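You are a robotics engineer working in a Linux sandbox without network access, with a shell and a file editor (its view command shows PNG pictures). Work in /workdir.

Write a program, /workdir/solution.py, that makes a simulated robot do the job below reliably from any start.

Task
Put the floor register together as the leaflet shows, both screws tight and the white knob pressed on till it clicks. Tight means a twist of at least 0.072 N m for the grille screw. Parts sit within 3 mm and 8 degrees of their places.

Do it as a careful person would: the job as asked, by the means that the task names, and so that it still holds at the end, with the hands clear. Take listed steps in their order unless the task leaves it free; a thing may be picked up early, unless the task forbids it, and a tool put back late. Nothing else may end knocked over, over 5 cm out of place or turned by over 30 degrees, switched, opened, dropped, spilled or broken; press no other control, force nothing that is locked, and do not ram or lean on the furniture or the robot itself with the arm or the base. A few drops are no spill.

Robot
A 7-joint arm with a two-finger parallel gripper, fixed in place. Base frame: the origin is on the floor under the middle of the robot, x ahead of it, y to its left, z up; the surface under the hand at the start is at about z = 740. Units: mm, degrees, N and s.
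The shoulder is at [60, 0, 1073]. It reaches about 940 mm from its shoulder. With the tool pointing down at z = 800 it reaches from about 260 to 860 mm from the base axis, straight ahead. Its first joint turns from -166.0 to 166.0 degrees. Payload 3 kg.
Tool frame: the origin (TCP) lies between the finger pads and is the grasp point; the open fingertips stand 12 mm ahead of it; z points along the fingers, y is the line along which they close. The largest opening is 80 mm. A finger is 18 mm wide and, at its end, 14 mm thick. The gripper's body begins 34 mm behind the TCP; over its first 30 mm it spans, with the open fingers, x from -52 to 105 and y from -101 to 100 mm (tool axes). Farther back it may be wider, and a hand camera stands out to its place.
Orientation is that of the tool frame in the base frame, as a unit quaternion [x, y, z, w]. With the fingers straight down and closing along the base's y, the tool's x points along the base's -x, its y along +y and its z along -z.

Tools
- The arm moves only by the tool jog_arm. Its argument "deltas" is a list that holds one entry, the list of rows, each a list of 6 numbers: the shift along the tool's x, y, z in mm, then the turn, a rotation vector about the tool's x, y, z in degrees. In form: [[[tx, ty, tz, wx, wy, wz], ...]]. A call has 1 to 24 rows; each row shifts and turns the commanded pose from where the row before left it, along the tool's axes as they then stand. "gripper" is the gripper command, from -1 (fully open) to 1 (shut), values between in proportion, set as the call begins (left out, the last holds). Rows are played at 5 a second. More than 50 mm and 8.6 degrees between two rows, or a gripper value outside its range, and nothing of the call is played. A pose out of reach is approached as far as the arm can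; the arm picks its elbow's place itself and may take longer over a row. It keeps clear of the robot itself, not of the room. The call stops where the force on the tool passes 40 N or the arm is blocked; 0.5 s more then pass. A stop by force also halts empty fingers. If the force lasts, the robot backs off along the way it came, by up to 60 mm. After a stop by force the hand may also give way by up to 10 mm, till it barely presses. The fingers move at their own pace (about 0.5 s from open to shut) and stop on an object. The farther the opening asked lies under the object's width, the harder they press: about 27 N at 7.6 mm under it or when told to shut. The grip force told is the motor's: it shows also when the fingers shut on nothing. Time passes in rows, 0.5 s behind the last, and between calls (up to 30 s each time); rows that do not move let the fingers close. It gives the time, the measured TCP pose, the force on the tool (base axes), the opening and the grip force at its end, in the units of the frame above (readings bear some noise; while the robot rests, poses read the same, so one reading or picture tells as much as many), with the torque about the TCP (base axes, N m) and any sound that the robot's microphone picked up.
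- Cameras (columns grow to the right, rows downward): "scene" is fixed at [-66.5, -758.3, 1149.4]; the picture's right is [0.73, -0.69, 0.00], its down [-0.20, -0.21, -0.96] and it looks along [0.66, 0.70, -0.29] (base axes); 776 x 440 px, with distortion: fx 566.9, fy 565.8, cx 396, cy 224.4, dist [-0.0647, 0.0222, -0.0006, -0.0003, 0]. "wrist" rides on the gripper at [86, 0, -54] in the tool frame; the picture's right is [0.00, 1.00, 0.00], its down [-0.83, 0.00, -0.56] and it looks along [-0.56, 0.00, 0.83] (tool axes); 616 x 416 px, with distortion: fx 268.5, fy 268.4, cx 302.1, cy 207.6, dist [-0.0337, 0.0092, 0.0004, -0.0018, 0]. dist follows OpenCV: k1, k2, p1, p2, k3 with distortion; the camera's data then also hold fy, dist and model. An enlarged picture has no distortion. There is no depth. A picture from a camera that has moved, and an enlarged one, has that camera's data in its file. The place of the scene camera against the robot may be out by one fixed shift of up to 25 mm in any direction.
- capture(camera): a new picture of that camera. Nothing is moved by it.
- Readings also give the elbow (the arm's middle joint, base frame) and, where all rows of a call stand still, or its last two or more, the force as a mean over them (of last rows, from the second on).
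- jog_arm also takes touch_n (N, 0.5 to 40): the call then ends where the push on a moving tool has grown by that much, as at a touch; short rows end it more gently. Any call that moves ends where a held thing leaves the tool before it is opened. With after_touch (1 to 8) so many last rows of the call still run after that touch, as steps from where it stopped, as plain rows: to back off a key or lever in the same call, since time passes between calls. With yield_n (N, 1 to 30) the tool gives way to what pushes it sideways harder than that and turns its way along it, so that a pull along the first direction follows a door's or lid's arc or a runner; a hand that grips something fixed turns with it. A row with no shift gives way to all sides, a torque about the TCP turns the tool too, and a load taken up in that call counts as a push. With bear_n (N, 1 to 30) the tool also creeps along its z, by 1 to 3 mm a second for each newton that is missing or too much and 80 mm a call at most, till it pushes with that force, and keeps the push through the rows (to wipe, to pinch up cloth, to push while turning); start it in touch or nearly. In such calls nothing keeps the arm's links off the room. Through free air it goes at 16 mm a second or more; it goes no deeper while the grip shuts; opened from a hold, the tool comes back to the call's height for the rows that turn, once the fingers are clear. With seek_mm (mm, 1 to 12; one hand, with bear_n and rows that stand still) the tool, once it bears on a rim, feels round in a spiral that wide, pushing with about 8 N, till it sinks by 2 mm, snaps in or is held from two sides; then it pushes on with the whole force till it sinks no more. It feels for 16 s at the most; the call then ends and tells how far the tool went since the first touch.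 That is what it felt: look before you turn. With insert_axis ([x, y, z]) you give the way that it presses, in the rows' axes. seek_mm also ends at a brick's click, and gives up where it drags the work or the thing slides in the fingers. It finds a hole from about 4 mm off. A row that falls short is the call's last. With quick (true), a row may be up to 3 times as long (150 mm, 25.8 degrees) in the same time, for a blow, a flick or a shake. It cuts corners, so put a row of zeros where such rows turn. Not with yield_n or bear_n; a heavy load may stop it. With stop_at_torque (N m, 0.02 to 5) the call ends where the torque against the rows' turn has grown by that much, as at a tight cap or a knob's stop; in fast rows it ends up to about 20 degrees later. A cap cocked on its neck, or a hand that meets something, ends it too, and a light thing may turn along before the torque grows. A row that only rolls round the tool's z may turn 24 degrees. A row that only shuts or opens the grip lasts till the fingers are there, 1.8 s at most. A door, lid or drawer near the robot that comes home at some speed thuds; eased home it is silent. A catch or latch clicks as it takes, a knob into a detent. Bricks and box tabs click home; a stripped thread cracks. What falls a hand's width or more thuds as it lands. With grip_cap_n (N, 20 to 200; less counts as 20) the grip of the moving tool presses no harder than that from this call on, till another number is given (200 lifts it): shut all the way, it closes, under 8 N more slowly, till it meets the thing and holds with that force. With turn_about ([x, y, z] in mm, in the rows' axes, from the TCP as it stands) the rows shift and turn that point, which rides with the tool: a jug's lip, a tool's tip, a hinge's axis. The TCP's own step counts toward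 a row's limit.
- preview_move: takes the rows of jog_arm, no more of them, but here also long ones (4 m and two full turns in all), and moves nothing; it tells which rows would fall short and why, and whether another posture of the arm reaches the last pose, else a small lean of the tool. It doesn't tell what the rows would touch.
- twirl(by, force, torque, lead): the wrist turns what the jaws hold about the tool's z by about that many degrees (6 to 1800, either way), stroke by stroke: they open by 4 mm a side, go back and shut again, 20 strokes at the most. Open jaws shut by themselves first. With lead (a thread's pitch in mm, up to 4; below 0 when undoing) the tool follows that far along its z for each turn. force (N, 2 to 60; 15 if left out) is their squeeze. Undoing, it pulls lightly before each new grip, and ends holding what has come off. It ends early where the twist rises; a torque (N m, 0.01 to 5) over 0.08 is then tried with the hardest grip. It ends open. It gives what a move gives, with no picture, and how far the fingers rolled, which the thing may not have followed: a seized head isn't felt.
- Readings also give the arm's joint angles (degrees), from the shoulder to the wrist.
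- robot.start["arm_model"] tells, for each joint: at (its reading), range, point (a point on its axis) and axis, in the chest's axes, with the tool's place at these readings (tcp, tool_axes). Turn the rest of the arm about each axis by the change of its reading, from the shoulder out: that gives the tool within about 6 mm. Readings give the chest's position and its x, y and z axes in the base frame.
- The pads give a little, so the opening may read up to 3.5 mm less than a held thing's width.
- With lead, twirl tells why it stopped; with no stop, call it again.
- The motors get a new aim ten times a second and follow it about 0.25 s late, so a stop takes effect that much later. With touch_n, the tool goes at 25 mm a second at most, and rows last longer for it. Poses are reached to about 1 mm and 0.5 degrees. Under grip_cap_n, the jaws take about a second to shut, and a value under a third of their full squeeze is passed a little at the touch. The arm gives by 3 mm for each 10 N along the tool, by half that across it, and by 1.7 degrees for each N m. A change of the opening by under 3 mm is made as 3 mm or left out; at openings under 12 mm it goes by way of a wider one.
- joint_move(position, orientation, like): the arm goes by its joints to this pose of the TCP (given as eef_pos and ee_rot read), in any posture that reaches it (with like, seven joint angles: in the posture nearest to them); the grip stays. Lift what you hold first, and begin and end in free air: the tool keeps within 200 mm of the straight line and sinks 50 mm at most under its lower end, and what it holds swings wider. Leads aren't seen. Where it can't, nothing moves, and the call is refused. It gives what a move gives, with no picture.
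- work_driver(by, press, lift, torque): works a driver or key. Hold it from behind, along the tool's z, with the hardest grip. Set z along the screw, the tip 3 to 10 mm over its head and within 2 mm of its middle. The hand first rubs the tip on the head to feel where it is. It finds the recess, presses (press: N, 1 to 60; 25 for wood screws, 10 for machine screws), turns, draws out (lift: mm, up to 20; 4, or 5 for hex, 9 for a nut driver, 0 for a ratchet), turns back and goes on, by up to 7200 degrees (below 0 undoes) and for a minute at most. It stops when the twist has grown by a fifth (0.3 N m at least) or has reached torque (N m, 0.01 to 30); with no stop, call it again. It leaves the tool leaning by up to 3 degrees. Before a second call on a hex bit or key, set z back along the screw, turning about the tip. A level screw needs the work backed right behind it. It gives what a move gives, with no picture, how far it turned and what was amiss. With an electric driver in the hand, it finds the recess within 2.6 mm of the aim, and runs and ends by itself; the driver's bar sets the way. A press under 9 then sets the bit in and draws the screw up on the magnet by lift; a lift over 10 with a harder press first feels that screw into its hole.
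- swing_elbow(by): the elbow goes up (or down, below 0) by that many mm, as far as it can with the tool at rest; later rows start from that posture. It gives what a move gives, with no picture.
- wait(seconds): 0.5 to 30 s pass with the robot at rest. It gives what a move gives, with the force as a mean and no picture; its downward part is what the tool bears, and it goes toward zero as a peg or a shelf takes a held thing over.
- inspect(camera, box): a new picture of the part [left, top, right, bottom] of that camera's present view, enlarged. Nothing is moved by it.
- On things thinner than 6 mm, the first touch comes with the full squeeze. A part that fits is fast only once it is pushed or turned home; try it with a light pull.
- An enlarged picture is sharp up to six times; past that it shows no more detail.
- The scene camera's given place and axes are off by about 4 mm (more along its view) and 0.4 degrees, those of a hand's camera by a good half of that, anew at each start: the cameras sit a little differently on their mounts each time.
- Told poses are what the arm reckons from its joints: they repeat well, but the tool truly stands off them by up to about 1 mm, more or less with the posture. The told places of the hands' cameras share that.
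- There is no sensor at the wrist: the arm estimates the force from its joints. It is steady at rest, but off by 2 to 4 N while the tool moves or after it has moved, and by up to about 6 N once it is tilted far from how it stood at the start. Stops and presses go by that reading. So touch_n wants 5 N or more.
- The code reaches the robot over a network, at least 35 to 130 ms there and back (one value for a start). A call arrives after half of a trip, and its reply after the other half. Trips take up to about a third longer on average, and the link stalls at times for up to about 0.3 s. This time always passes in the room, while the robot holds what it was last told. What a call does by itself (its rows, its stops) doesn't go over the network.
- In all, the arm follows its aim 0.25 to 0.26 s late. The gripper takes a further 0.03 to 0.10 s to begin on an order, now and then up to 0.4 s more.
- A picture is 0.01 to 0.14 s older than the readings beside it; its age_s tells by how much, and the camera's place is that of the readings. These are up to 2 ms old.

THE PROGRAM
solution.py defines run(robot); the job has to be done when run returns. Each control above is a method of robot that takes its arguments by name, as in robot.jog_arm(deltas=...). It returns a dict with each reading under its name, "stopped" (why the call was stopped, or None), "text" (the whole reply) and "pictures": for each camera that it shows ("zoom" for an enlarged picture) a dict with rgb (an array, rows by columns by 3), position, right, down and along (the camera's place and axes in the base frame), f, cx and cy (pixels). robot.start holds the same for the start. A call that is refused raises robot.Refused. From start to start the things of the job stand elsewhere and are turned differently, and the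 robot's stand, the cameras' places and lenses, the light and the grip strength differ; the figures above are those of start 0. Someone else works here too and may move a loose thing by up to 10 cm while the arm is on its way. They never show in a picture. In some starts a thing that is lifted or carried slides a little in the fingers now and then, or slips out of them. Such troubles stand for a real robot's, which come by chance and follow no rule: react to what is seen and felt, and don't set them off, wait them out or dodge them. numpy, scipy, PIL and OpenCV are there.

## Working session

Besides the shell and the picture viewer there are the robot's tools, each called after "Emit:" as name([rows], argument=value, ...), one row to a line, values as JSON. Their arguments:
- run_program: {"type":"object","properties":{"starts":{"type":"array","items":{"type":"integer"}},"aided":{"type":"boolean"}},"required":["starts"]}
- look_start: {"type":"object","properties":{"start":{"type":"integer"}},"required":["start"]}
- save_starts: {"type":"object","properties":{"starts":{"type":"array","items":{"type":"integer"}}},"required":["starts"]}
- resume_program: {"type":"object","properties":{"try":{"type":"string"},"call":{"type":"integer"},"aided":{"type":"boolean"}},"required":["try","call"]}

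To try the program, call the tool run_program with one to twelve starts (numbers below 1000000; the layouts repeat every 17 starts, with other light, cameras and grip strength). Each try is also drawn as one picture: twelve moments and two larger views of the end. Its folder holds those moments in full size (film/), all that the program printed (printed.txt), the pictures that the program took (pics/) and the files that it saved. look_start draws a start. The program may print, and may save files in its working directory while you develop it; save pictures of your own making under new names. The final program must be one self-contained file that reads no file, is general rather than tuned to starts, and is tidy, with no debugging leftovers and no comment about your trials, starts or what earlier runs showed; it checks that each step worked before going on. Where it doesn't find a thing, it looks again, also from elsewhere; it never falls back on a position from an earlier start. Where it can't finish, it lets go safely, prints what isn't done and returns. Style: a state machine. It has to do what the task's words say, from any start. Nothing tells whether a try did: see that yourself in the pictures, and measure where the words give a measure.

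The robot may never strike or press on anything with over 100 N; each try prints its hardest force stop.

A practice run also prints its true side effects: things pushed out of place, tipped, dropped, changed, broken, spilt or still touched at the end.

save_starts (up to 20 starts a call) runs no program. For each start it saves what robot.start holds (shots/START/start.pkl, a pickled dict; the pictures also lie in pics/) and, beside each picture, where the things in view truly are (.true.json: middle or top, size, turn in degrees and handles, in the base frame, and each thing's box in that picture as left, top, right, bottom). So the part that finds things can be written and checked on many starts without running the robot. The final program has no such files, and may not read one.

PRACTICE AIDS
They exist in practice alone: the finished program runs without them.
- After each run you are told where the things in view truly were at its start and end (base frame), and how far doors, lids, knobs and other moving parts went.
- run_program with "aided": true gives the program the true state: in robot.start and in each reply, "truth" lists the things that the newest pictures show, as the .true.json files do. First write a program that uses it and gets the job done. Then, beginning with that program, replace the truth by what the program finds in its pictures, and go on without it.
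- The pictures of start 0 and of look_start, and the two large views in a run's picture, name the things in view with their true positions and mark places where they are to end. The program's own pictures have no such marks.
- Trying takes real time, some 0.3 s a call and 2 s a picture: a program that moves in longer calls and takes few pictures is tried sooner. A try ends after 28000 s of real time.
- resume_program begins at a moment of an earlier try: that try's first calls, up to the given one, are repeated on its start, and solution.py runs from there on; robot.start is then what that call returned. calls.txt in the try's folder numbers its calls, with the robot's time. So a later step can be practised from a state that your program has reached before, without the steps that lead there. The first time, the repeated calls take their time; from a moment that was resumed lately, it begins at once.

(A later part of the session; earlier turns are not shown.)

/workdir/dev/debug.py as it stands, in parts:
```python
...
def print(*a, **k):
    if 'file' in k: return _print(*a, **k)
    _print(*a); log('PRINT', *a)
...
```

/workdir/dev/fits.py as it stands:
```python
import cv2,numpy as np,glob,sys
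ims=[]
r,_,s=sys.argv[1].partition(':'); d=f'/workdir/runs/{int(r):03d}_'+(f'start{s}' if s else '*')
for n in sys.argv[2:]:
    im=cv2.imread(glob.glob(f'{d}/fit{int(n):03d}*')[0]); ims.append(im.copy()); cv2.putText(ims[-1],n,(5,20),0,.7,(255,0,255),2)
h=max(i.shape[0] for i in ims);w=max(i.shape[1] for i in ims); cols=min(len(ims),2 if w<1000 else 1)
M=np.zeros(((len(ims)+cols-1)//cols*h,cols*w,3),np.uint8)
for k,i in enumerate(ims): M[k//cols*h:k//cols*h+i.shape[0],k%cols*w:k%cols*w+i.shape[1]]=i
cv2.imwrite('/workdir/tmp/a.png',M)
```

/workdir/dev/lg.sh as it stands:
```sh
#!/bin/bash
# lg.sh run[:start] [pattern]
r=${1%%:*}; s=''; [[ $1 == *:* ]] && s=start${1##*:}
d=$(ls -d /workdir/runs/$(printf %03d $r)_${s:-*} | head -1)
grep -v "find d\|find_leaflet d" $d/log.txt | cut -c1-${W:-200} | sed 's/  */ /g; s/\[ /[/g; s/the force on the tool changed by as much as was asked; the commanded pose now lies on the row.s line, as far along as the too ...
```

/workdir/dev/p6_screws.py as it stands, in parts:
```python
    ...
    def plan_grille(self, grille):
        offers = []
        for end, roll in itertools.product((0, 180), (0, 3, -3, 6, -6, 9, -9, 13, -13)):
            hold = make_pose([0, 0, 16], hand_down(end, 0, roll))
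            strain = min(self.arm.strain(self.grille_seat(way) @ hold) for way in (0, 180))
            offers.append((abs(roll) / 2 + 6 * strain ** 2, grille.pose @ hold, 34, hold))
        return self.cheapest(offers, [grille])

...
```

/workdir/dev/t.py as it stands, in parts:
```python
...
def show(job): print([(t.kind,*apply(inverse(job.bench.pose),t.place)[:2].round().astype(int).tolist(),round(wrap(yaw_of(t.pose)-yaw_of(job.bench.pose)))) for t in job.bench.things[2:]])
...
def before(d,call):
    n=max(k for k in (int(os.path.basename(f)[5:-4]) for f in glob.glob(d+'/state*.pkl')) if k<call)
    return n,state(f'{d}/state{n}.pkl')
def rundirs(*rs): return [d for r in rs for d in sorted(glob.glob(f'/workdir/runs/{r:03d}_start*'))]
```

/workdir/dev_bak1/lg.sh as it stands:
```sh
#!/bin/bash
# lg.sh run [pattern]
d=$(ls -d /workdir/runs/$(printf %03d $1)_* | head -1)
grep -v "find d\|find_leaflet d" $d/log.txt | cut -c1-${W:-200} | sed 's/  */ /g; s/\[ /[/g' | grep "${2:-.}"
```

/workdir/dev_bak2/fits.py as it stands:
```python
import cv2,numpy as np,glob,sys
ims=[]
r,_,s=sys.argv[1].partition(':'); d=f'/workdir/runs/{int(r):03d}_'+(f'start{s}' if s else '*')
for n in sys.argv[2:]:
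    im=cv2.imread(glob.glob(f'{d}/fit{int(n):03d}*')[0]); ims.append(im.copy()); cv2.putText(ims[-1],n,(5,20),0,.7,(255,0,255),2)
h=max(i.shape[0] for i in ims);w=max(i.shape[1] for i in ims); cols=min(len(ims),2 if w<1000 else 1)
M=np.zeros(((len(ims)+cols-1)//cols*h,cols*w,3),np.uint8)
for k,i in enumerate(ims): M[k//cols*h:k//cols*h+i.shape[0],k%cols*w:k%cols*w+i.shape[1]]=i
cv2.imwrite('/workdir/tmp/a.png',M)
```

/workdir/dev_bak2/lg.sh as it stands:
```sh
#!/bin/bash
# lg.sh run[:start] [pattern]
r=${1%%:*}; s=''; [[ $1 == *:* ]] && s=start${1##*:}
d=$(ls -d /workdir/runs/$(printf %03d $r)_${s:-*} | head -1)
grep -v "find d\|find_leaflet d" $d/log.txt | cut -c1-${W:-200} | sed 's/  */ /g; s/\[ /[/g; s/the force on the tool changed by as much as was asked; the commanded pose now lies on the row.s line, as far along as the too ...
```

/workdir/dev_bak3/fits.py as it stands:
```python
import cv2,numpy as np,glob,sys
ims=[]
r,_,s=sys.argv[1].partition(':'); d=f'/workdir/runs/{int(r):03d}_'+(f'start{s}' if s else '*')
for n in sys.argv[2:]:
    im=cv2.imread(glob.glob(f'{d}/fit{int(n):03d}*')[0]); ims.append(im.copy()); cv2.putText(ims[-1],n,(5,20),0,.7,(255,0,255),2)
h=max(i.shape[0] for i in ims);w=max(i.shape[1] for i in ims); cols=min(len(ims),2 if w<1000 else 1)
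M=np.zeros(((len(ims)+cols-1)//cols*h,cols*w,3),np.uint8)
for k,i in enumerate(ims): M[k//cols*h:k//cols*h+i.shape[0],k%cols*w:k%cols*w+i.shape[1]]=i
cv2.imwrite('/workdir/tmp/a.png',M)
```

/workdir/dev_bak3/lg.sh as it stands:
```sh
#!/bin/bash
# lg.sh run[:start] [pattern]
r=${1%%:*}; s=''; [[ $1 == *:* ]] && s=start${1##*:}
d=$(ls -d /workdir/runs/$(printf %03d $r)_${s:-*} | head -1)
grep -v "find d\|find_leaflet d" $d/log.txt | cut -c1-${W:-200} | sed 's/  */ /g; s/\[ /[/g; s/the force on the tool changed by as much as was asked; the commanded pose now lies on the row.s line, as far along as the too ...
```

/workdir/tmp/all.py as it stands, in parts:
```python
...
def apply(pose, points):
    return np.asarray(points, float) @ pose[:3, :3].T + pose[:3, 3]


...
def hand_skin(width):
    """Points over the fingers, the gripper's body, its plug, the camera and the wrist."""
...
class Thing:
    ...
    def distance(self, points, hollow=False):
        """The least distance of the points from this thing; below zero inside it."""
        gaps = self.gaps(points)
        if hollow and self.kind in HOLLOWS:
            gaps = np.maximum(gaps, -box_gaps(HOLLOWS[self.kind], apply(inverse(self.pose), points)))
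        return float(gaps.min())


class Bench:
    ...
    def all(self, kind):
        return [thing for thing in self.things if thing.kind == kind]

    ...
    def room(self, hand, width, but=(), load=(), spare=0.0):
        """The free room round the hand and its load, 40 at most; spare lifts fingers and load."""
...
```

Emit:
run_program(starts=[148,149,150,151,152,153,154,155,156,157,159,160])

```text
start 148: the program ran to its end; ended at 2322 s after 1356 calls; force stops 0; side effects: none; picture: runs/046_start148/film.png
truly, at the start (base frame, mm): louver middle [487.0, 535.0, 750.0], turned 157.0 degrees; louver middle [353.0, 334.0, 750.0], turned -15.0 degrees; louver middle [671.0, 276.0, 750.0], turned -7.0 degrees; louver middle [374.0, 496.0, 750.0], turned -18.0 degrees; louver middle [497.0, 277.0, 750.0], turned -103.0 degrees; louver middle [524.0, 352.0, 750.0], turned -90.0 degrees; louver middle [619.0, 477.0, 750.0], turned -53.0 degrees; tie bar middle [575.0, -278.0, 772.0], turned -92.0 degrees; floor grille middle [393.0, 31.0, 745.0], turned -93.0 degrees; grille screw middle [668.0, -34.0, 743.0], turned -123.0 degrees; grille screw middle [463.0, -326.0, 743.0], turned 93.0 degrees; slide knob middle [636.0, -106.0, 749.0], turned -104.0 degrees
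truly, at the end (base frame, mm): louver middle [546.0, 49.0, 762.0], turned -90.0 degrees; louver middle [545.0, -35.0, 762.0], turned -90.0 degrees; louver middle [545.0, -77.0, 762.0], turned -90.0 degrees; louver middle [544.0, 91.0, 762.0], turned -90.0 degrees; louver middle [544.0, 7.0, 762.0], turned -90.0 degrees; louver middle [545.0, 175.0, 762.0], turned -90.0 degrees; louver middle [619.0, 477.0, 750.0], turned -53.0 degrees; tie bar middle [575.0, -278.0, 772.0], turned -92.0 degrees; floor grille middle [393.0, 31.0, 745.0], turned -93.0 degrees; grille screw middle [668.0, -34.0, 743.0], turned -123.0 degrees; grille screw middle [463.0, -326.0, 743.0], turned 93.0 degrees; slide knob middle [636.0, -106.0, 749.0], turned -104.0 degrees; register frame middle [545.0, 50.0, 768.0], turned -90.0 degrees; leaflet middle [819.0, 74.0, 873.0], turned -92.0 degrees; screw block middle [490.0, -240.0, 749.0], turned -90.0 degrees
seat_louver: the louver does not go down into its notches
seat_louver: the louver does not go down into its notches
find_stray: no free way for the hand
find_stray: no free way for the hand
find_stray: no free way for the hand
find_stray: no free way for the hand
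find_stray: no free way for the hand
find_stray: no free way for the hand
find_stray: no free way for the hand
find_stray: no free way for the hand
take_louver: the louver is not where it was
take_stray: the fingers missed the louver
take_stray: the fingers missed the louver
find_stray: no free way for the hand
check_louvers: a louver does not lie in its notches
seat_louver: the louver does not go down into its notches
seat_louver: the louver does not go down into its notches
seat_louver: the louver does not go down into its notches
seat_louver: the louver does not go down into its notches
check_louvers: a louver does not lie in its notches
Not done: 1 louvers, the tie bar, the grille, the knob, 2 screws to put in, the louver to find or put in its place
calls 1356 pics 333 sim 2322s real 1718s cpu 202s

start 149: the program ran to its end; ended at 1559 s after 659 calls; force stops 0; side effects: none; picture: runs/046_start149/film.png
truly, at the start (base frame, mm): louver middle [384.0, 322.0, 750.0], turned 109.0 degrees; louver middle [498.0, 448.0, 750.0], turned -92.0 degrees; louver middle [345.0, 485.0, 750.0], turned -110.0 degrees; louver middle [500.0, 587.0, 750.0], turned -136.0 degrees; louver middle [496.0, 344.0, 750.0], turned 154.0 degrees; louver middle [660.0, 358.0, 750.0], turned 2.0 degrees; louver middle [590.0, 356.0, 750.0], turned -12.0 degrees; tie bar middle [601.0, -258.0, 772.0], turned -85.0 degrees; floor grille middle [380.0, 61.0, 745.0], turned -97.0 degrees; grille screw middle [390.0, -329.0, 743.0], turned -106.0 degrees; slide knob middle [774.0, -211.0, 749.0], turned -164.0 degrees; screw block middle [490.0, -190.0, 749.0], turned -90.0 degrees; register frame middle [545.0, 100.0, 768.0], turned -90.0 degrees; cross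 screwdriver middle [341.0, -252.0, 755.0], turned -91.0 degrees; slotted block middle [601.0, -258.0, 749.0], turned -85.0 degrees
truly, at the end (base frame, mm): louver middle [545.0, 16.0, 762.0], turned -90.0 degrees; louver middle [546.0, 226.0, 762.0], turned -90.0 degrees; louver middle [546.0, 142.0, 762.0], turned -90.0 degrees; louver middle [546.0, 184.0, 762.0], turned -90.0 degrees; louver middle [546.0, 100.0, 762.0], turned -90.0 degrees; louver middle [545.0, -26.0, 762.0], turned -90.0 degrees; louver middle [545.0, 58.0, 762.0], turned -90.0 degrees; tie bar middle [545.0, 100.0, 786.0], turned 90.0 degrees; floor grille middle [545.0, 101.0, 795.0], turned -90.0 degrees; grille screw middle [545.0, -63.0, 795.0], turned 112.0 degrees; grille screw middle [546.0, 263.0, 795.0], turned -129.0 degrees; slide knob middle [545.0, 100.0, 812.0], turned -73.0 degrees; register frame middle [545.0, 100.0, 768.0], turned -90.0 degrees; leaflet middle [810.0, 169.0, 873.0], turned -85.0 degrees; screw block middle [490.0, -190.0, 749.0], turned -90.0 degrees; cross screwdriver middle [343.0, -257.0, 755.0], turned -93.0 degrees
insert_screw: the arm stopped: stopped in row 7: the held thing left the tool; the commanded pose is now the measured one
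calls 659 pics 98 sim 1559s real 1886s cpu 31s

start 150: the program ran to its end; ended at 740 s after 407 calls; force stops 0; side effects: none; picture: runs/046_start150/film.png
truly, at the start (base frame, mm): louver middle [460.0, 284.0, 750.0], turned -84.0 degrees; louver middle [476.0, 359.0, 750.0], turned -86.0 degrees; louver middle [360.0, 320.0, 750.0], turned -11.0 degrees; louver middle [462.0, 481.0, 750.0], turned 64.0 degrees; louver middle [573.0, 526.0, 750.0], turned -16.0 degrees; louver middle [611.0, 398.0, 750.0], turned -89.0 degrees; louver middle [773.0, 327.0, 750.0], turned 99.0 degrees; tie bar middle [707.0, -301.0, 772.0], turned -93.0 degrees; floor grille middle [443.0, 55.0, 745.0], turned -87.0 degrees; grille screw middle [383.0, -89.0, 753.0], turned -144.0 degrees; grille screw middle [648.0, -215.0, 743.0], turned -95.0 degrees; slide knob middle [474.0, -172.0, 749.0], turned 37.0 degrees
truly, at the end (base frame, mm): louver middle [595.0, 92.0, 762.0], turned -90.0 degrees; louver middle [594.0, 134.0, 762.0], turned -90.0 degrees; louver middle [595.0, 50.0, 762.0], turned -90.0 degrees; louver middle [595.0, -34.0, 762.0], turned -90.0 degrees; louver middle [596.0, -76.0, 762.0], turned -90.0 degrees; louver middle [594.0, 176.0, 762.0], turned -90.0 degrees; louver middle [595.0, 8.0, 762.0], turned -90.0 degrees; tie bar middle [595.0, 50.0, 786.0], turned -90.0 degrees; floor grille middle [443.0, 55.0, 745.0], turned -86.0 degrees; grille screw middle [371.0, -89.0, 743.0], turned 111.0 degrees; grille screw middle [648.0, -215.0, 743.0], turned -95.0 degrees; slide knob middle [474.0, -172.0, 749.0], turned 37.0 degrees; register frame middle [595.0, 50.0, 768.0], turned -90.0 degrees; screw block middle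 [540.0, -240.0, 749.0], turned -90.0 degrees; cross screwdriver middle [450.0, -328.0, 755.0], turned -98.0 degrees; leaflet middle [850.0, 43.0, 873.0], turned -89.0 degrees
seat_bar: the tie bar does not sit in the fingers as it should
seat_bar: the tie bar does not sit in the fingers as it should
clear_screws: the fingers missed the screw
take_grille: the arm stopped: stopped in row 2: the force on the tool changed by as much as was asked; the commanded pose now lies on the row's line, as far along as the tool got
take_grille: the arm stopped: stopped in row 2: the force on the tool changed by as much as was asked; the commanded pose now lies on the row's line, as far along as the tool got
take_grille: the arm stopped: stopped in row 3: the force on the tool changed by as much as was asked; the commanded pose now lies on the row's line, as far along as the tool got
take_grille: the arm stopped: stopped in row 2: the force on the tool changed by as much as was asked; the commanded pose now lies on the row's line, as far along as the tool got
take_grille: the arm stopped: stopped in row 2: the force on the tool changed by as much as was asked; the commanded pose now lies on the row's line, as far along as the tool got
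take_grille: the arm stopped: stopped in row 3: the force on the tool changed by as much as was asked; the commanded pose now lies on the row's line, as far along as the tool got
take_grille: the arm stopped: stopped in row 2: the force on the tool changed by as much as was asked; the commanded pose now lies on the row's line, as far along as the tool got
take_grille: the arm stopped: stopped in row 3: the force on the tool changed by as much as was asked; the commanded pose now lies on the row's line, as far along as the tool got
Not done: the grille, the knob, 2 screws to put in
calls 407 pics 78 sim 740s real 644s cpu 25s

start 151: the program ran to its end; ended at 1150 s after 479 calls; force stops 0; side effects: none; picture: runs/046_start151/film.png
truly, at the start (base frame, mm): louver middle [343.0, 277.0, 750.0], turned -112.0 degrees; louver middle [397.0, 375.0, 750.0], turned -73.0 degrees; louver middle [421.0, 493.0, 750.0], turned -73.0 degrees; louver middle [360.0, 566.0, 750.0], turned -87.0 degrees; louver middle [654.0, 243.0, 750.0], turned -19.0 degrees; louver middle [495.0, 291.0, 750.0], turned -92.0 degrees; louver middle [594.0, 405.0, 750.0], turned -17.0 degrees; tie bar middle [582.0, -346.0, 772.0], turned -90.0 degrees; floor grille middle [369.0, 45.0, 745.0], turned -87.0 degrees; grille screw middle [485.0, -373.0, 743.0], turned -105.0 degrees; grille screw middle [645.0, -88.0, 743.0], turned 174.0 degrees; slide knob middle [749.0, -312.0, 749.0], turned -167.0 degrees; register frame middle [545.0, 50.0, 768.0], turned -90.0 degrees
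truly, at the end (base frame, mm): louver middle [545.0, 49.0, 762.0], turned -90.0 degrees; louver middle [545.0, 176.0, 762.0], turned -90.0 degrees; louver middle [545.0, 134.0, 762.0], turned -90.0 degrees; louver middle [545.0, 91.0, 762.0], turned -90.0 degrees; louver middle [544.0, -34.0, 762.0], turned -90.0 degrees; louver middle [545.0, 8.0, 762.0], turned -90.0 degrees; louver middle [544.0, -77.0, 762.0], turned -90.0 degrees; tie bar middle [544.0, 50.0, 786.0], turned 90.0 degrees; floor grille middle [544.0, 49.0, 795.0], turned 90.0 degrees; grille screw middle [545.0, 213.0, 795.0], turned -68.0 degrees; grille screw middle [544.0, -113.0, 795.0], turned 95.0 degrees; slide knob middle [544.0, 50.0, 812.0], turned -115.0 degrees; register frame middle [545.0, 50.0, 768.0], turned -90.0 degrees; leaflet middle [809.0, 9.0, 873.0], turned -90.0 degrees; screw block middle [490.0, -240.0, 749.0], turned -90.0 degrees; cross screwdriver middle [340.0, -288.0, 755.0], turned -75.0 degrees
calls 479 pics 69 sim 1150s real 1507s cpu 22s

start 152: the program ran to its end; ended at 122 s after 73 calls; force stops 0; side effects: none; picture: runs/046_start152/film.png
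truly, at the start (base frame, mm): louver middle [353.0, 407.0, 750.0], turned -84.0 degrees; louver middle [342.0, 487.0, 750.0], turned -87.0 degrees; louver middle [330.0, 578.0, 750.0], turned 87.0 degrees; louver middle [385.0, 648.0, 750.0], turned -93.0 degrees; louver middle [556.0, 460.0, 750.0], turned -93.0 degrees; louver middle [613.0, 636.0, 750.0], turned 173.0 degrees; louver middle [459.0, 716.0, 750.0], turned -94.0 degrees; tie bar middle [584.0, -152.0, 772.0], turned -91.0 degrees; floor grille middle [363.0, 188.0, 745.0], turned -91.0 degrees; grille screw middle [436.0, 19.0, 743.0], turned -15.0 degrees; grille screw middle [343.0, 127.0, 754.0], turned 96.0 degrees; slide knob middle [438.0, -196.0, 749.0], turned -5.0 degrees; register frame middle [545.0, 200.0, 768.0], turned -90.0 degrees
truly, at the end (base frame, mm): louver middle [353.0, 407.0, 750.0], turned -84.0 degrees; louver middle [342.0, 487.0, 750.0], turned -87.0 degrees; louver middle [545.0, 74.0, 762.0], turned -90.0 degrees; louver middle [385.0, 648.0, 750.0], turned -93.0 degrees; louver middle [556.0, 460.0, 750.0], turned -93.0 degrees; louver middle [613.0, 636.0, 750.0], turned 173.0 degrees; louver middle [459.0, 716.0, 750.0], turned -94.0 degrees; tie bar middle [584.0, -152.0, 772.0], turned -91.0 degrees; floor grille middle [363.0, 188.0, 745.0], turned -91.0 degrees; grille screw middle [436.0, 19.0, 743.0], turned -15.0 degrees; grille screw middle [343.0, 127.0, 754.0], turned 96.0 degrees; slide knob middle [438.0, -196.0, 749.0], turned -5.0 degrees
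take_louver: the arm did not reach its pose
take_louver: the arm did not reach its pose
recover: the arm did not reach its pose
take_louver: the arm did not reach its pose
recover: the arm did not reach its pose
recover: the arm did not reach its pose
recover: the arm did not reach its pose
take_louver: the arm did not reach its pose
recover: the arm did not reach its pose
recover: the arm did not reach its pose
take_louver: the arm did not reach its pose
take_louver: the arm did not reach its pose
take_louver: the arm did not reach its pose
take_louver: the arm did not reach its pose
take_louver: the arm did not reach its pose
Not done: 6 louvers, the tie bar, the grille, the knob, 2 screws to put in
calls 73 pics 9 sim 122s real 109s cpu 10s

start 153: the program ran to its end; ended at 1281 s after 536 calls; force stops 0; side effects: none; picture: runs/046_start153/film.png
truly, at the start (base frame, mm): louver middle [441.0, 243.0, 750.0], turned -100.0 degrees; louver middle [470.0, 351.0, 750.0], turned -12.0 degrees; louver middle [382.0, 431.0, 750.0], turned 5.0 degrees; louver middle [496.0, 495.0, 750.0], turned -97.0 degrees; louver middle [653.0, 516.0, 750.0], turned -4.0 degrees; louver middle [687.0, 314.0, 750.0], turned 178.0 degrees; louver middle [593.0, 370.0, 750.0], turned 55.0 degrees; tie bar middle [724.0, -331.0, 772.0], turned -78.0 degrees; floor grille middle [430.0, 13.0, 745.0], turned -82.0 degrees; grille screw middle [697.0, -75.0, 744.0], turned -172.0 degrees; grille screw middle [484.0, -121.0, 754.0], turned 120.0 degrees; slide knob middle [587.0, -339.0, 749.0], turned 116.0 degrees; register frame middle [595.0, 50.0, 768.0], turned -90.0 degrees
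truly, at the end (base frame, mm): louver middle [595.0, 7.0, 762.0], turned -90.0 degrees; louver middle [595.0, 133.0, 762.0], turned -90.0 degrees; louver middle [595.0, 91.0, 762.0], turned -90.0 degrees; louver middle [595.0, 175.0, 762.0], turned -90.0 degrees; louver middle [595.0, -35.0, 762.0], turned -90.0 degrees; louver middle [595.0, 49.0, 762.0], turned -90.0 degrees; louver middle [594.0, -77.0, 762.0], turned -90.0 degrees; tie bar middle [595.0, 49.0, 786.0], turned 90.0 degrees; floor grille middle [595.0, 49.0, 795.0], turned 90.0 degrees; grille screw middle [595.0, -114.0, 795.0], turned 85.0 degrees; grille screw middle [594.0, 212.0, 795.0], turned -119.0 degrees; slide knob middle [595.0, 49.0, 812.0], turned -140.0 degrees; register frame middle [595.0, 49.0, 768.0], turned -90.0 degrees; leaflet middle [867.0, 33.0, 873.0], turned -89.0 degrees; screw block middle [540.0, -240.0, 749.0], turned -90.0 degrees; cross screwdriver middle [405.0, -296.0, 755.0], turned -84.0 degrees
calls 536 pics 76 sim 1281s real 1605s cpu 24s

start 154: the program ran to its end; ended at 2335 s after 1042 calls; force stops 1, the hardest at 40 N; side effects: none; picture: runs/046_start154/film.png
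truly, at the start (base frame, mm): louver middle [400.0, 294.0, 750.0], turned -92.0 degrees; louver middle [406.0, 361.0, 750.0], turned -91.0 degrees; louver middle [402.0, 431.0, 750.0], turned -89.0 degrees; louver middle [390.0, 535.0, 750.0], turned -15.0 degrees; louver middle [563.0, 535.0, 750.0], turned -54.0 degrees; louver middle [639.0, 315.0, 750.0], turned -173.0 degrees; louver middle [524.0, 323.0, 750.0], turned 179.0 degrees; tie bar middle [565.0, -329.0, 772.0], turned -91.0 degrees; floor grille middle [354.0, 72.0, 745.0], turned -88.0 degrees; grille screw middle [464.0, -22.0, 743.0], turned -169.0 degrees; grille screw middle [616.0, -395.0, 743.0], turned -72.0 degrees; slide knob middle [724.0, -288.0, 749.0], turned 21.0 degrees
truly, at the end (base frame, mm): louver middle [545.0, 133.0, 762.0], turned -90.0 degrees; louver middle [545.0, 91.0, 762.0], turned -90.0 degrees; louver middle [545.0, 175.0, 762.0], turned -90.0 degrees; louver middle [545.0, -77.0, 762.0], turned -90.0 degrees; louver middle [545.0, 49.0, 762.0], turned -90.0 degrees; louver middle [545.0, 7.0, 762.0], turned -90.0 degrees; louver middle [545.0, -35.0, 762.0], turned -90.0 degrees; tie bar middle [545.0, 49.0, 786.0], turned -90.0 degrees; floor grille middle [545.0, 49.0, 795.0], turned -90.0 degrees; grille screw middle [544.0, -114.0, 795.0], turned -147.0 degrees; grille screw middle [545.0, 212.0, 795.0], turned 62.0 degrees; slide knob middle [545.0, 49.0, 812.0], turned 48.0 degrees; register frame middle [545.0, 49.0, 768.0], turned -90.0 degrees; leaflet middle [795.0, 43.0, 873.0], turned -91.0 degrees; screw block middle [490.0, -240.0, 749.0], turned -90.0 degrees; cross screwdriver middle [330.0, -295.0, 755.0], turned -86.0 degrees
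seat_grille: the arm stopped: stopped in row 13: the held thing left the tool; the commanded pose is now the measured one
take_stray: something is in the way of the grille
take_stray: something is in the way of the grille
take_stray: something is in the way of the grille
insert_screw: the screw does not go into its hole
insert_screw: the screw's hole is not in sight
take_screw: the screw is not where it was
set_knob_on: the arm stopped: stopped in row 24: the held thing left the tool; the commanded pose is now the measured one
calls 1042 pics 205 sim 2335s real 2461s cpu 74s

start 155: the program ran to its end; ended at 1642 s after 727 calls; force stops 0; side effects: none; picture: runs/046_start155/film.png
truly, at the start (base frame, mm): louver middle [400.0, 372.0, 750.0], turned -86.0 degrees; louver middle [385.0, 452.0, 750.0], turned 114.0 degrees; louver middle [459.0, 553.0, 750.0], turned -114.0 degrees; louver middle [331.0, 647.0, 750.0], turned 40.0 degrees; louver middle [656.0, 413.0, 750.0], turned 1.0 degrees; louver middle [559.0, 447.0, 750.0], turned -11.0 degrees; louver middle [682.0, 534.0, 750.0], turned 97.0 degrees; tie bar middle [571.0, -212.0, 772.0], turned -94.0 degrees; floor grille middle [372.0, 134.0, 745.0], turned -85.0 degrees; grille screw middle [682.0, -287.0, 743.0], turned -21.0 degrees; grille screw middle [647.0, -189.0, 743.0], turned 84.0 degrees; slide knob middle [419.0, -240.0, 749.0], turned -44.0 degrees; register frame middle [545.0, 150.0, 768.0], turned -90.0 degrees
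truly, at the end (base frame, mm): louver middle [545.0, 108.0, 762.0], turned -90.0 degrees; louver middle [545.0, 24.0, 762.0], turned -90.0 degrees; louver middle [545.0, 234.0, 762.0], turned -90.0 degrees; louver middle [545.0, 150.0, 762.0], turned -90.0 degrees; louver middle [545.0, 192.0, 762.0], turned -90.0 degrees; louver middle [545.0, 276.0, 762.0], turned -90.0 degrees; louver middle [545.0, 66.0, 762.0], turned -90.0 degrees; tie bar middle [545.0, 150.0, 786.0], turned -90.0 degrees; floor grille middle [545.0, 150.0, 795.0], turned -90.0 degrees; grille screw middle [545.0, 313.0, 795.0], turned -60.0 degrees; grille screw middle [544.0, -13.0, 795.0], turned 87.0 degrees; slide knob middle [545.0, 150.0, 812.0], turned 61.0 degrees; register frame middle [545.0, 150.0, 768.0], turned -90.0 degrees; leaflet middle [762.0, 49.0, 873.0], turned -87.0 degrees; screw block middle [490.0, -140.0, 749.0], turned -90.0 degrees; slotted block middle [571.0, -212.0, 749.0], turned -94.0 degrees
take_louver: the louver is not where it was
seat_louver: the arm stopped: stopped in row 8: the held thing left the tool; the commanded pose is now the measured one
seat_louver: the arm stopped: stopped in row 6: the held thing left the tool; the commanded pose is now the measured one
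align_driver: the arm stopped: stopped in row 12: the held thing left the tool; the commanded pose is now the measured one
tighten_screw: the arm stopped: stopped in row 8: the held thing left the tool; the commanded pose is now the measured one
take_driver: the driver is not where it was
calls 727 pics 126 sim 1642s real 1789s cpu 35s

start 156: the program ran to its end; ended at 1635 s after 734 calls; force stops 1, the hardest at 40 N; side effects: none; picture: runs/046_start156/film.png
truly, at the start (base frame, mm): louver middle [501.0, -57.0, 750.0], turned -151.0 degrees; louver middle [605.0, -7.0, 750.0], turned -23.0 degrees; louver middle [736.0, 44.0, 750.0], turned 94.0 degrees; louver middle [575.0, 136.0, 750.0], turned 147.0 degrees; louver middle [601.0, -160.0, 750.0], turned 20.0 degrees; louver middle [712.0, -230.0, 750.0], turned -43.0 degrees; louver middle [678.0, -93.0, 750.0], turned 66.0 degrees; tie bar middle [286.0, -717.0, 772.0], turned -126.0 degrees; floor grille middle [271.0, -256.0, 745.0], turned -128.0 degrees; grille screw middle [272.0, -188.0, 750.0], turned 33.0 degrees; grille screw middle [398.0, -536.0, 743.0], turned 24.0 degrees; slide knob middle [247.0, -470.0, 749.0], turned -142.0 degrees; register frame middle [421.0, -350.0, 768.0], turned -135.0 degrees; screw block middle [177.0, -516.0, 749.0], turned -135.0 degrees; cross screwdriver middle [28.0, -508.0, 755.0], turned -115.0 degrees
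truly, at the end (base frame, mm): louver middle [451.0, -319.0, 762.0], turned -135.0 degrees; louver middle [481.0, -290.0, 762.0], turned -135.0 degrees; louver middle [361.0, -408.0, 762.0], turned -135.0 degrees; louver middle [421.0, -349.0, 762.0], turned -135.0 degrees; louver middle [391.0, -379.0, 762.0], turned -135.0 degrees; louver middle [511.0, -261.0, 762.0], turned -135.0 degrees; louver middle [331.0, -438.0, 762.0], turned -135.0 degrees; tie bar middle [421.0, -349.0, 786.0], turned 44.0 degrees; floor grille middle [420.0, -350.0, 795.0], turned 45.0 degrees; grille screw middle [536.0, -234.0, 795.0], turned -104.0 degrees; grille screw middle [305.0, -464.0, 795.0], turned 15.0 degrees; slide knob middle [421.0, -349.0, 812.0], turned 45.0 degrees; register frame middle [421.0, -349.0, 768.0], turned -135.0 degrees; leaflet middle [621.0, -537.0, 873.0], turned -135.0 degrees; screw block middle [177.0, -516.0, 749.0], turned -135.0 degrees
take_louver: the arm stopped: stopped in row 3: the force on the tool changed by as much as was asked; the commanded pose now lies on the row's line, as far along as the tool got
take_driver: the arm did not reach its pose
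take_knob: the knob does not stand handy
calls 734 pics 121 sim 1635s real 1906s cpu 52s

start 157: the program ran to its end; ended at 1166 s after 685 calls; force stops 0; side effects: none; picture: runs/046_start157/film.png
truly, at the start (base frame, mm): louver middle [452.0, 280.0, 750.0], turned -73.0 degrees; louver middle [816.0, 320.0, 750.0], turned -112.0 degrees; louver middle [704.0, 212.0, 750.0], turned 8.0 degrees; louver middle [588.0, 479.0, 750.0], turned 61.0 degrees; louver middle [390.0, 404.0, 750.0], turned -105.0 degrees; louver middle [601.0, 319.0, 750.0], turned -34.0 degrees; louver middle [387.0, 514.0, 750.0], turned -180.0 degrees; tie bar middle [669.0, -301.0, 772.0], turned -96.0 degrees; floor grille middle [416.0, 12.0, 745.0], turned -96.0 degrees; slide knob middle [598.0, -258.0, 749.0], turned 163.0 degrees
truly, at the end (base frame, mm): louver middle [596.0, 176.0, 762.0], turned -90.0 degrees; louver middle [595.0, 7.0, 762.0], turned -90.0 degrees; louver middle [595.0, 50.0, 762.0], turned -90.0 degrees; louver middle [595.0, -34.0, 762.0], turned -90.0 degrees; louver middle [596.0, 134.0, 762.0], turned -90.0 degrees; louver middle [595.0, 92.0, 762.0], turned -90.0 degrees; tie bar middle [595.0, 50.0, 786.0], turned -91.0 degrees; floor grille middle [595.0, 50.0, 795.0], turned -90.0 degrees; grille screw middle [467.0, -274.0, 743.0], turned -42.0 degrees; slide knob middle [598.0, -258.0, 749.0], turned 163.0 degrees; register frame middle [595.0, 50.0, 768.0], turned -90.0 degrees; leaflet middle [849.0, -17.0, 873.0], turned -90.0 degrees; screw block middle [540.0, -240.0, 749.0], turned -90.0 degrees
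take_louver: the arm stopped: stopped in row 5: the held thing left the tool; the commanded pose is now the measured one
clear_screws: the arm stopped: stopped in row 11: the held thing left the tool; the commanded pose is now the measured one
take_grille: the arm stopped: stopped in row 7: the held thing left the tool; the commanded pose is now the measured one
take_screw: the screw is not where it was
take_screw: the screw is not where it was
take_screw: the screw is not where it was
take_screw: the screw is not where it was
take_screw: the fingers missed the screw
take_screw: the screw is not where it was
take_screw: the screw is not where it was
take_screw: the screw is not where it was
take_screw: the screw is not where it was
Not done: the knob, 2 screws to put in
calls 685 pics 163 sim 1166s real 880s cpu 34s

start 159: the program ran to its end; ended at 1517 s after 628 calls; force stops 1, the hardest at 40 N; side effects: none; picture: runs/046_start159/film.png
truly, at the start (base frame, mm): louver middle [448.0, 351.0, 750.0], turned -100.0 degrees; louver middle [357.0, 564.0, 750.0], turned -111.0 degrees; louver middle [329.0, 402.0, 750.0], turned -40.0 degrees; louver middle [487.0, 564.0, 750.0], turned -134.0 degrees; louver middle [573.0, 296.0, 750.0], turned 36.0 degrees; louver middle [695.0, 282.0, 750.0], turned 7.0 degrees; louver middle [689.0, 482.0, 750.0], turned 70.0 degrees; tie bar middle [572.0, -301.0, 772.0], turned -92.0 degrees; floor grille middle [379.0, 60.0, 745.0], turned -84.0 degrees; grille screw middle [412.0, -202.0, 743.0], turned -157.0 degrees; grille screw middle [691.0, -310.0, 743.0], turned -70.0 degrees; slide knob middle [631.0, -438.0, 749.0], turned 149.0 degrees; screw block middle [490.0, -240.0, 749.0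], turned -90.0 degrees; register frame middle [545.0, 50.0, 768.0], turned -90.0 degrees; slotted block middle [572.0, -301.0, 749.0], turned -92.0 degrees; leaflet middle [813.0, -22.0, 873.0], turned -90.0 degrees
truly, at the end (base frame, mm): louver middle [545.0, 93.0, 762.0], turned -90.0 degrees; louver middle [545.0, 135.0, 762.0], turned -90.0 degrees; louver middle [545.0, 51.0, 762.0], turned -90.0 degrees; louver middle [545.0, 177.0, 762.0], turned -90.0 degrees; louver middle [545.0, -33.0, 762.0], turned -90.0 degrees; louver middle [545.0, -75.0, 762.0], turned -90.0 degrees; louver middle [545.0, 9.0, 762.0], turned -90.0 degrees; tie bar middle [545.0, 51.0, 786.0], turned -90.0 degrees; floor grille middle [545.0, 50.0, 795.0], turned 90.0 degrees; grille screw middle [544.0, -113.0, 795.0], turned 121.0 degrees; grille screw middle [546.0, 213.0, 795.0], turned -96.0 degrees; slide knob middle [545.0, 51.0, 812.0], turned -103.0 degrees; register frame middle [545.0, 50.0, 768.0], turned -90.0 degrees; leaflet middle [813.0, -22.0, 873.0], turned -90.0 degrees; screw block middle [490.0, -240.0, 749.0], turned -90.0 degrees; slotted block middle [571.0, -301.0, 749.0], turned -92.0 degrees
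take_driver: the driver does not lie handy
calls 628 pics 100 sim 1517s real 1990s cpu 28s

start 160: the program ran to its end; ended at 1554 s after 686 calls; force stops 0; side effects: none; picture: runs/046_start160/film.png
truly, at the start (base frame, mm): louver middle [291.0, 545.0, 750.0], turned 159.0 degrees; louver middle [161.0, 532.0, 750.0], turned -41.0 degrees; louver middle [128.0, 431.0, 750.0], turned 47.0 degrees; louver middle [92.0, 662.0, 750.0], turned 69.0 degrees; louver middle [429.0, 620.0, 750.0], turned -129.0 degrees; louver middle [340.0, 780.0, 750.0], turned 145.0 degrees; louver middle [183.0, 777.0, 750.0], turned 2.0 degrees; tie bar middle [758.0, 226.0, 772.0], turned -44.0 degrees; floor grille middle [401.0, 282.0, 745.0], turned -49.0 degrees; grille screw middle [744.0, 69.0, 743.0], turned -136.0 degrees; slide knob middle [818.0, 266.0, 749.0], turned -124.0 degrees
truly, at the end (base frame, mm): louver middle [580.0, 331.0, 762.0], turned -45.0 degrees; louver middle [403.0, 510.0, 762.0], turned -45.0 degrees; louver middle [521.0, 391.0, 762.0], turned -45.0 degrees; louver middle [550.0, 361.0, 762.0], turned -45.0 degrees; louver middle [432.0, 480.0, 762.0], turned -45.0 degrees; louver middle [491.0, 421.0, 762.0], turned -45.0 degrees; louver middle [462.0, 450.0, 762.0], turned -45.0 degrees; tie bar middle [491.0, 421.0, 786.0], turned 135.0 degrees; floor grille middle [491.0, 421.0, 795.0], turned -45.0 degrees; grille screw middle [376.0, 536.0, 795.0], turned -167.0 degrees; grille screw middle [606.0, 305.0, 795.0], turned 166.0 degrees; slide knob middle [491.0, 421.0, 812.0], turned -25.0 degrees; register frame middle [491.0, 421.0, 768.0], turned -45.0 degrees; leaflet middle [680.0, 603.0, 873.0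], turned -42.0 degrees; screw block middle [658.0, 177.0, 749.0], turned -45.0 degrees; cross screwdriver middle [654.0, 83.0, 755.0], turned -44.0 degrees
take_louver: the louver is not where it was
take_driver: the driver does not lie handy
take_knob: the knob does not stand handy
calls 686 pics 116 sim 1554s real 1844s cpu 35s
```

```bash
cd /workdir; W=210 dev/lg.sh 46:152 | sed -n '8,60p'; tail -32 runs/046_start152/calls.txt | cut -c1-160 | head -20
```

```text
[19 28s] STEP take_louver
[22 42s] fit#30 LOUVER refit d [-0.46 0.81 0. 0. 0. -0.04] score 0.74 n 309 at [330.02 578.44 740. ] 86.9
[24 47s] feel [-0. -0. -62.] False h 21.3 aim [0.04 -0.32 0.3 ] F [-1.1, -0.2, -1.1]
[25 48s] settle 1 miss [0.02 -0.72 -0.1 -0.08 -0.08 -0.14] aim [0.02 -0.72 -0.1 ] j [65. 43. -0. 105. 0. 32. -22.]
[26 50s] grip 0 -> 11.4 41.0
[27 51s] STEP seat_louver
[32 62s] fit#31 ? check_hold[0.87, 0.87, 0.47, 0.43] d [0.75 0.12 0.08 0.09 0. 0. ] score 0.87 n 274 at [544.57 73.04 803.48] -90.2
[32 62s] held louver [-0.76 0.12 17.72] x [-57.3 0. -0.08] y [0. 57.3 -0.09]
[32 62s] fit#32 FRAME refit_frame d [0. 0.96 0.2 -0. 0.05 0.01] score 1.00 n 65 at [545.97 199.7 740.2 ] -90.3
[34 65s] settle 2 miss [0.23 0.02 -0.02 -0.08 -0.24 0.09] aim [-0.03 0.44 0.45] j [54. 26. -41. 136. 37. 29. 73.]
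[35 68s] feel [-0. -0. -41.] False h 36.3 aim [0.26 0.54 1.06] F [-0.7, -0.2, -1.3]
[36 70s] feel [-0. -0. -9.] False h 29.3 aim [0.06 0.44 3.05] F [-1.9, 0.7, 4.5]
[37 72s] grip 26 -> 26.4 0.2
[41 76s] fit#33 LOUVER louver_seated d [0. 0.82 0. 0. 0. 0.13] score 0.82 n 321 at [545.25 73.7 752. ] -90.1
[41 76s] STEP take_louver
[42 81s] TROUBLE take_louver the arm did not reach its pose
[42 81s] PRINT take_louver: the arm did not reach its pose
[44 86s] STEP take_louver
[45 87s] TROUBLE take_louver the arm did not reach its pose
[45 87s] PRINT take_louver: the arm did not reach its pose
[47 90s] PRINT recover: the arm did not reach its pose
[49 94s] STEP take_louver
[50 95s] TROUBLE take_louver the arm did not reach its pose
[50 95s] PRINT take_louver: the arm did not reach its pose
[52 97s] PRINT recover: the arm did not reach its pose
[54 100s] PRINT recover: the arm did not reach its pose
[56 102s] PRINT recover: the arm did not reach its pose
[56 102s] STEP take_louver
[57 103s] TROUBLE take_louver the arm did not reach its pose
[57 103s] PRINT take_louver: the arm did not reach its pose
[59 106s] PRINT recover: the arm did not reach its pose
[61 108s] PRINT recover: the arm did not reach its pose
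[62 109s] STEP take_louver
[63 110s] TROUBLE take_louver the arm did not reach its pose
[63 110s] PRINT take_louver: the arm did not reach its pose
[64 112s] STEP take_louver
[65 113s] TROUBLE take_louver the arm did not reach its pose
[65 113s] PRINT take_louver: the arm did not reach its pose
[66 114s] STEP take_louver
[67 115s] TROUBLE take_louver the arm did not reach its pose
[67 115s] PRINT take_louver: the arm did not reach its pose
[68 116s] STEP take_louver
[69 117s] TROUBLE take_louver the arm did not reach its pose
[69 117s] PRINT take_louver: the arm did not reach its pose
[70 118s] STEP take_louver
[71 119s] TROUBLE take_louver the arm did not reach its pose
[71 119s] PRINT take_louver: the arm did not reach its pose
[73 122s] PRINT Not done: 6 louvers, the tie bar, the grille, the knob, 2 screws to put in
42 81.4 s jog_arm
43 82.5 s wait
44 85.5 s jog_arm
45 87.3 s jog_arm
46 88.5 s wait
47 89.7 s jog_arm
48 90.8 s wait
49 93.7 s jog_arm
50 94.7 s jog_arm
51 95.9 s wait
52 97.2 s jog_arm
53 98.3 s wait
54 99.5 s jog_arm
55 100.6 s wait
56 101.9 s jog_arm
57 102.9 s jog_arm
58 104.1 s wait
59 105.7 s jog_arm
60 106.9 s wait
61 108.3 s jog_arm
```

```bash
cd /workdir; W=210 dev/lg.sh 46:150 | awk '/STEP take_bar/{p=1} p' | head -100 | grep -v "settle\|STEP" | cut -c1-190
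```

```text
[180 314s] fit#65 BAR refit d [0.81 0.21 0. 0. 0. -0.1 ] score 0.75 n 379 at [707.42 -300.77 745. ] 86.9
[183 319s] fit#66 BAR refit d [-0.12 0.03 0.85 -1.93 0.09 -0.04] score 0.78 n 650 at [707.38 -300.89 745.85] 86.9
[185 324s] feel [-0. -0. -56.17] False h 45.2 aim [0.57 0.11 -0.64] F [-0.9, 1.1, 2.0]
[187 326s] grip 0 -> 3.9 37.8
[192 337s] fit#67 ? check_hold[0.45, 0.41, 0.36, 0.36] d [0. -0.04 0. 0.01 0. -0.53] score 0.45 n 162 at [594.54 50.38 775.84] 89.5
[192 337s] TROUBLE seat_bar the tie bar does not sit in the fingers as it should
[192 337s] PRINT seat_bar: the tie bar does not sit in the fingers as it should
[198 345s] fit#68 ? check_hold[0.41, 0.35, 0.33, 0.31] d [-0. -0.11 0. 0.01 0. -0.53] score 0.41 n 159 at [594.86 49.93 776.04] 89.5
[198 345s] TROUBLE seat_bar the tie bar does not sit in the fingers as it should
[198 345s] PRINT seat_bar: the tie bar does not sit in the fingers as it should
[202 355s] jog_arm {'touch_n': 8} -> stopped in row 6: touch [707.4 -301.2 801
[202 355s] feel [-0. -0. -17.] True h 61.3 aim [0. 0. 0.] F [-1.3, 1.8, 1.0]
[203 357s] grip 15.5 -> 15.6 0.1
[223 390s] fit#69 BAR fit_long[0.72, 0.72, 0.7, 0.7, 0.7] d [-3.89 -22.14 1.08 -60.29 0.34 -0.48] score 0.72 n 790 at [708.18 -301.69 746.88] 86.9
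[223 390s] SEARCH tie bar [350.94 112.3 24.87] -> (array([351.46, 113.08, 6.88]), 'x', array([-1. , 0.05, -0. ]), 'z', array([-0. , -0.01, 1. ])) []
[226 400s] fit#70 LOUVER louver_seated d [0.48 -0.29 0. 0. 0. -0.24] score 0.82 n 168 at [595.38 175.43 752. ] -90.3
[226 400s] fit#71 LOUVER louver_seated d [0.44 -0.39 0. 0. 0. -0.04] score 0.93 n 166 at [595.22 133.46 752. ] -90.1
[226 400s] fit#72 LOUVER louver_seated d [0.66 -0.37 0. 0. 0. -0.06] score 0.63 n 166 at [595.2 91.25 752. ] -90.1
[226 400s] fit#73 LOUVER louver_seated d [0.47 -0.42 0. 0. 0. -0.26] score 0.80 n 166 at [595.09 49.44 752. ] -90.3
[226 400s] fit#74 LOUVER louver_seated d [0.43 -0.59 0. 0. 0. -0.12] score 0.67 n 166 at [594.87 7.48 752. ] -90.2
[226 400s] fit#75 LOUVER louver_seated d [0.42 -0.56 0. 0. 0. 0.12] score 0.79 n 166 at [594.86 -34.51 752. ] -89.9
[226 400s] fit#76 LOUVER louver_seated d [0.17 -0.57 0. 0. 0. -0.22] score 0.86 n 166 at [594.8 -76.27 752. ] -90.3
[229 405s] fit#77 BAR refit d [-0.21 0.46 0. 0. 0. 0.03] score 0.71 n 378 at [707.71 -301.87 746.88] 87.0
[232 410s] fit#78 BAR refit d [0.07 -0.37 -0.38 -0.38 -0.09 0.07] score 0.80 n 652 at [708.08 -301.82 746.5 ] 87.0
[234 415s] feel [-0. -0. -57.38] False h 46.4 aim [1.14 -0.6 -0.1 ] F [-1.7, 1.0, 0.8]
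[237 419s] grip 0 -> 3.9 38.5
[242 429s] fit#79 ? check_hold[0.85, 0.83, 0.82, 0.82] d [0. -0.46 0. 0.15 0. -0.4 ] score 0.85 n 166 at [596.12 51.78 780.31] 89.4
[242 429s] held tie bar [-0.11 -0.45 39.5 ] x [-57.3 -0.4 0.16] y [-0.4 57.3 -0.15]
[242 429s] fit#80 FRAME refit_frame d [0. -0.19 0.26 0. 0.05 -0. ] score 0.72 n 135 at [595.33 49.91 740.26] -90.1
[245 435s] feel [-0. -0. -20.] False h 57.6 aim [1.85 1.26 3.89] F [1.0, 2.3, 3.8]
[246 437s] grip 24 -> 24.2 0.1
[251 447s] fit#81 BAR_BACK check_bar d [-0.01 -0.16 0.23 0. -0.56 0.03] score 0.80 n 207 at [595.36 49.92 759.23] -90.0
[262 464s] fit#82 SCREW locate_screw[0.94, 0.93, 0.93, 0.93] d [0.1 0.35 0.01 0. -5.57 -3.14] score 0.94 n 333 at [390.53 -86.06 755.87] -153.4
[262 464s] locate [140.25 -212.63 6. ] -> (array([136.21, -204.82, 15.87]), array([-0.83, -0.42, -0.36]))
[273 482s] fit#83 SCREW locate_screw[0.98, 0.98, 0.98, 0.97] d [0.12 0.74 0.32 0. 0.39 -5.5 ] score 0.98 n 309 at [642.14 -209.79 744.18] -35.6
[273 482s] locate [265.25 51.63 6. ] -> (array([259.64, 46.93, 4.18]), array([0.8 , -0.57, -0.16]))
[276 489s] feel [-0. -0. -31.] False h 38.5 aim [0.63 -2.22 1. ] F [0.7, 0.9, 0.0]
[279 495s] jog_arm {'touch_n': 6} -> stopped in row 11: touch [390.7 -86.2 763.3
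[279 495s] feel [-0. -0. -16.5] True h 23.3 aim [0. 0. 0.] F [-1.1, 2.1, 1.5]
[280 496s] grip 0 -> 0.0 30.1
[281 498s] grip 17.9 -> 17.9 0.0
[281 498s] TROUBLE clear_screws the fingers missed the screw
[281 498s] PRINT clear_screws: the fingers missed the screw
[293 520s] fit#84 SCREW locate_screw[0.95, 0.94, 0.94, 0.93] d [0.2 0.86 -0.03 -0. -1.1 -8.27] score 0.95 n 322 at [376.36 -82.54 743.96] -128.3
[293 520s] locate [139.04 -223.83 6. ] -> (array([132.71, -219. , 3.96]), array([-0.61, -0.78, -0.14]))
[293 520s] SEARCH screw [136.21 -204.82 15.87] -> (array([132.71, -219. , 3.96]), 'x', array([0.78, -0.61, -0.14]), 'z', array([0.12, -0.07, 0.99])) []
[296 527s] fit#85 BAR_BACK check_bar d [0.11 -0.07 0.06 -0. -0.46 0.07] score 0.82 n 207 at [595.44 49.8 759.06] -90.0
[299 531s] fit#86 GRILLE_RIM refit d [-0.17 -1.44 -0.32 0. 0. -0.15] score 0.91 n 364 at [443.16 55.37 739.68] -86.6
[302 538s] fit#87 GRILLE refit d [-0.33 -0.03 -0.93 0. 0. -0.04] score 0.74 n 853 at [443.11 55.69 738.75] -86.6
[304 542s] feel [-0. -0. -57.93] False h 18.4 aim [-0.44 -0.63 0.76] F [-0.7, 0.5, -0.3]
[305 543s] jog_arm {'touch_n': 12} -> stopped in row 2: touch [442.9 55.3 757.1
[305 543s] TROUBLE take_grille the arm stopped: stopped in row 2: touch
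[305 543s] PRINT take_grille: the arm stopped: stopped in row 2: touch
[310 554s] fit#88 BAR_BACK check_bar d [0.25 -0.1 0.24 0. -0.58 -0.01] score 0.80 n 206 at [595.42 49.66 759.24] -90.1
[313 558s] fit#89 GRILLE_RIM refit d [0.48 0.24 1.02 0. 0. 0.04] score 0.93 n 344 at [443.38 55.22 739.76] -86.6
[316 564s] fit#90 GRILLE refit d [-0.67 -0.21 -0.88 0. 0. -0.05] score 0.77 n 847 at [443.14 55.87 738.88] -86.6
[318 569s] feel [-0. -0. -57.88] False h 17.6 aim [-0.91 -1.03 -0.11] F [-1.1, 1.0, 0.4]
[319 570s] jog_arm {'touch_n': 12} -> stopped in row 2: touch [442. 54.9 757.3
[319 570s] TROUBLE take_grille the arm stopped: stopped in row 2: touch
[319 570s] PRINT take_grille: the arm stopped: stopped in row 2: touch
[324 580s] fit#91 BAR_BACK check_bar d [-0.02 -0.03 0.05 -0. -0.61 -0.04] score 0.80 n 206 at [595.49 49.92 759.05] -90.1
[327 584s] fit#92 GRILLE_RIM refit d [0.99 0.24 1.12 0. 0. 0.05] score 0.91 n 346 at [443.44 54.9 740. ] -86.6
[330 591s] fit#93 GRILLE refit d [-0.82 -0.32 -1.06 0. 0. -0.05] score 0.76 n 850 at [443.06 55.71 738.94] -86.6
[332 596s] feel [-0. -0. -58.06] False h 17.7 aim [-0.3 -0.22 -0.21] F [-0.4, 0.6, 0.7]
[333 597s] jog_arm {'touch_n': 12} -> stopped in row 3: touch [442.5 55.2 757.2
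[333 597s] TROUBLE take_grille the arm stopped: stopped in row 3: touch
[333 597s] PRINT take_grille: the arm stopped: stopped in row 3: touch
[338 607s] fit#94 BAR_BACK check_bar d [-0.01 -0.1 0.43 -0. -0.49 0.04] score 0.80 n 206 at [595.41 49.92 759.43] -90.0
[341 611s] fit#95 GRILLE_RIM refit d [0.65 0.52 0.74 0. 0. 0.05] score 0.92 n 345 at [443.62 55.08 739.68] -86.6
[344 618s] fit#96 GRILLE refit d [-0.78 -0.6 -0.58 0. 0. -0.05] score 0.75 n 852 at [442.98 55.83 739.1 ] -86.6
[346 622s] feel [-0. -0. -57.58] False h 18.1 aim [0.22 -0.85 0.14] F [0.1, 1.5, 1.2]
[347 624s] jog_arm {'touch_n': 12} -> stopped in row 2: touch [442. 55.9 757.1
[347 624s] TROUBLE take_grille the arm stopped: stopped in row 2: touch
[347 624s] PRINT take_grille: the arm stopped: stopped in row 2: touch
```

```bash
cd /workdir; python3 dev/fits.py 46:150 67 79 87 82; cat > tmp/x.py <<'E'
exec(open('/workdir/dev/t.py').read())
d=rundirs(46)[2]; n,job=before(d,300); show(job)
g=job.bench.all('grille')[0]; p=job.plan_grille(g); print(p[0],p[1], job.bench.room(p[1],34,[g]))
for t in job.bench.things: print(t.kind, round(t.distance(apply(p[1],hand_skin(34)),hollow=True),1),end='; ')
d=rundirs(46)[4]; n,job=before(d,42); show(job); print(job.arm.aim)
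E
python3 tmp/x.py; ls runs/046_start152 runs/046_start152/film
```

```text
[('leaflet', 8, 158, 1), ('grille', -5, -151, 4), ('driver', 302, -134, -8), ('knob', 222, -120, -1), ('block', 291, -53, 0), ('fitted louver', 126, 0, 0), ('fitted louver', 84, 0, 0), ('fitted louver', -126, 0, 0), ('fitted louver', -84, 0, 0), ('fitted louver', -42, 0, 0), ('fitted louver', 0, 0, 0), ('fitted louver', 42, 0, 0), ('stand', 352, 113, 177), ('tie bar', 0, 0, 0), ('screw', 260, 47, 54), ('screw', 133, -219, -38)]
4.91778967033878 [[  0.06  -0.99   0.16 444.61]
 [ -1.    -0.06   0.01  55.28]
 [  0.    -0.16  -0.99 756.  ]
 [  0.     0.     0.     1.  ]] 9.38516867853852
wall 544.0; frame 9.4; leaflet 221.2; grille 10.0; driver 174.2; knob 115.6; block 158.8; fitted louver 88.1; fitted louver 71.6; fitted louver 90.4; fitted louver 61.9; fitted louver 53.5; fitted louver 48.6; fitted louver 49.6; stand 264.7; tie bar 53.3; screw 240.2; screw 67.9; [('leaflet', 97, 139, 1), ('grille', 12, -181, 179), ('tie bar', 353, 40, 179), ('driver', 297, -197, -4), ('louver', -436, 67, -97), ('louver', -448, -161, -3), ('louver', -287, -203, 3), ('louver', -260, 11, -4), ('louver', -206, -192, 6), ('louver', -516, -88, -4), ('knob', 395, -106, 0), ('block', 291, -54, 0), ('stand', 353, 40, 179), ('fitted louver', 126, 0, 0)]
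[[  0.01   1.    -0.01 545.74]
 [  1.    -0.01   0.    74.17]
 [  0.    -0.01  -1.   826.24]
 [  0.     0.     0.     1.  ]]
runs/046_start152:
calls.txt
film
film.png
fit001_FRAME.jpg
fit002_?.jpg
fit003_FRAME.jpg
fit004_LEAFLET.jpg
fit030_LOUVER.jpg
fit031_?.jpg
fit032_FRAME.jpg
fit033_LOUVER.jpg
log.txt
pics
printed.txt
solution.py
state0.pkl
state10.pkl
state19.pkl
state27.pkl
state41.pkl
state44.pkl
state49.pkl
state56.pkl
state62.pkl
state64.pkl
state66.pkl
state68.pkl
state70.pkl
takes.pkl

runs/046_start152/film:
00_0s.png
01_10s.png
02_16s.png
03_41s.png
04_57s.png
05_62s.png
06_74s.png
07_81s.png
08_94s.png
09_106s.png
10_112s.png
11_122s.png
```

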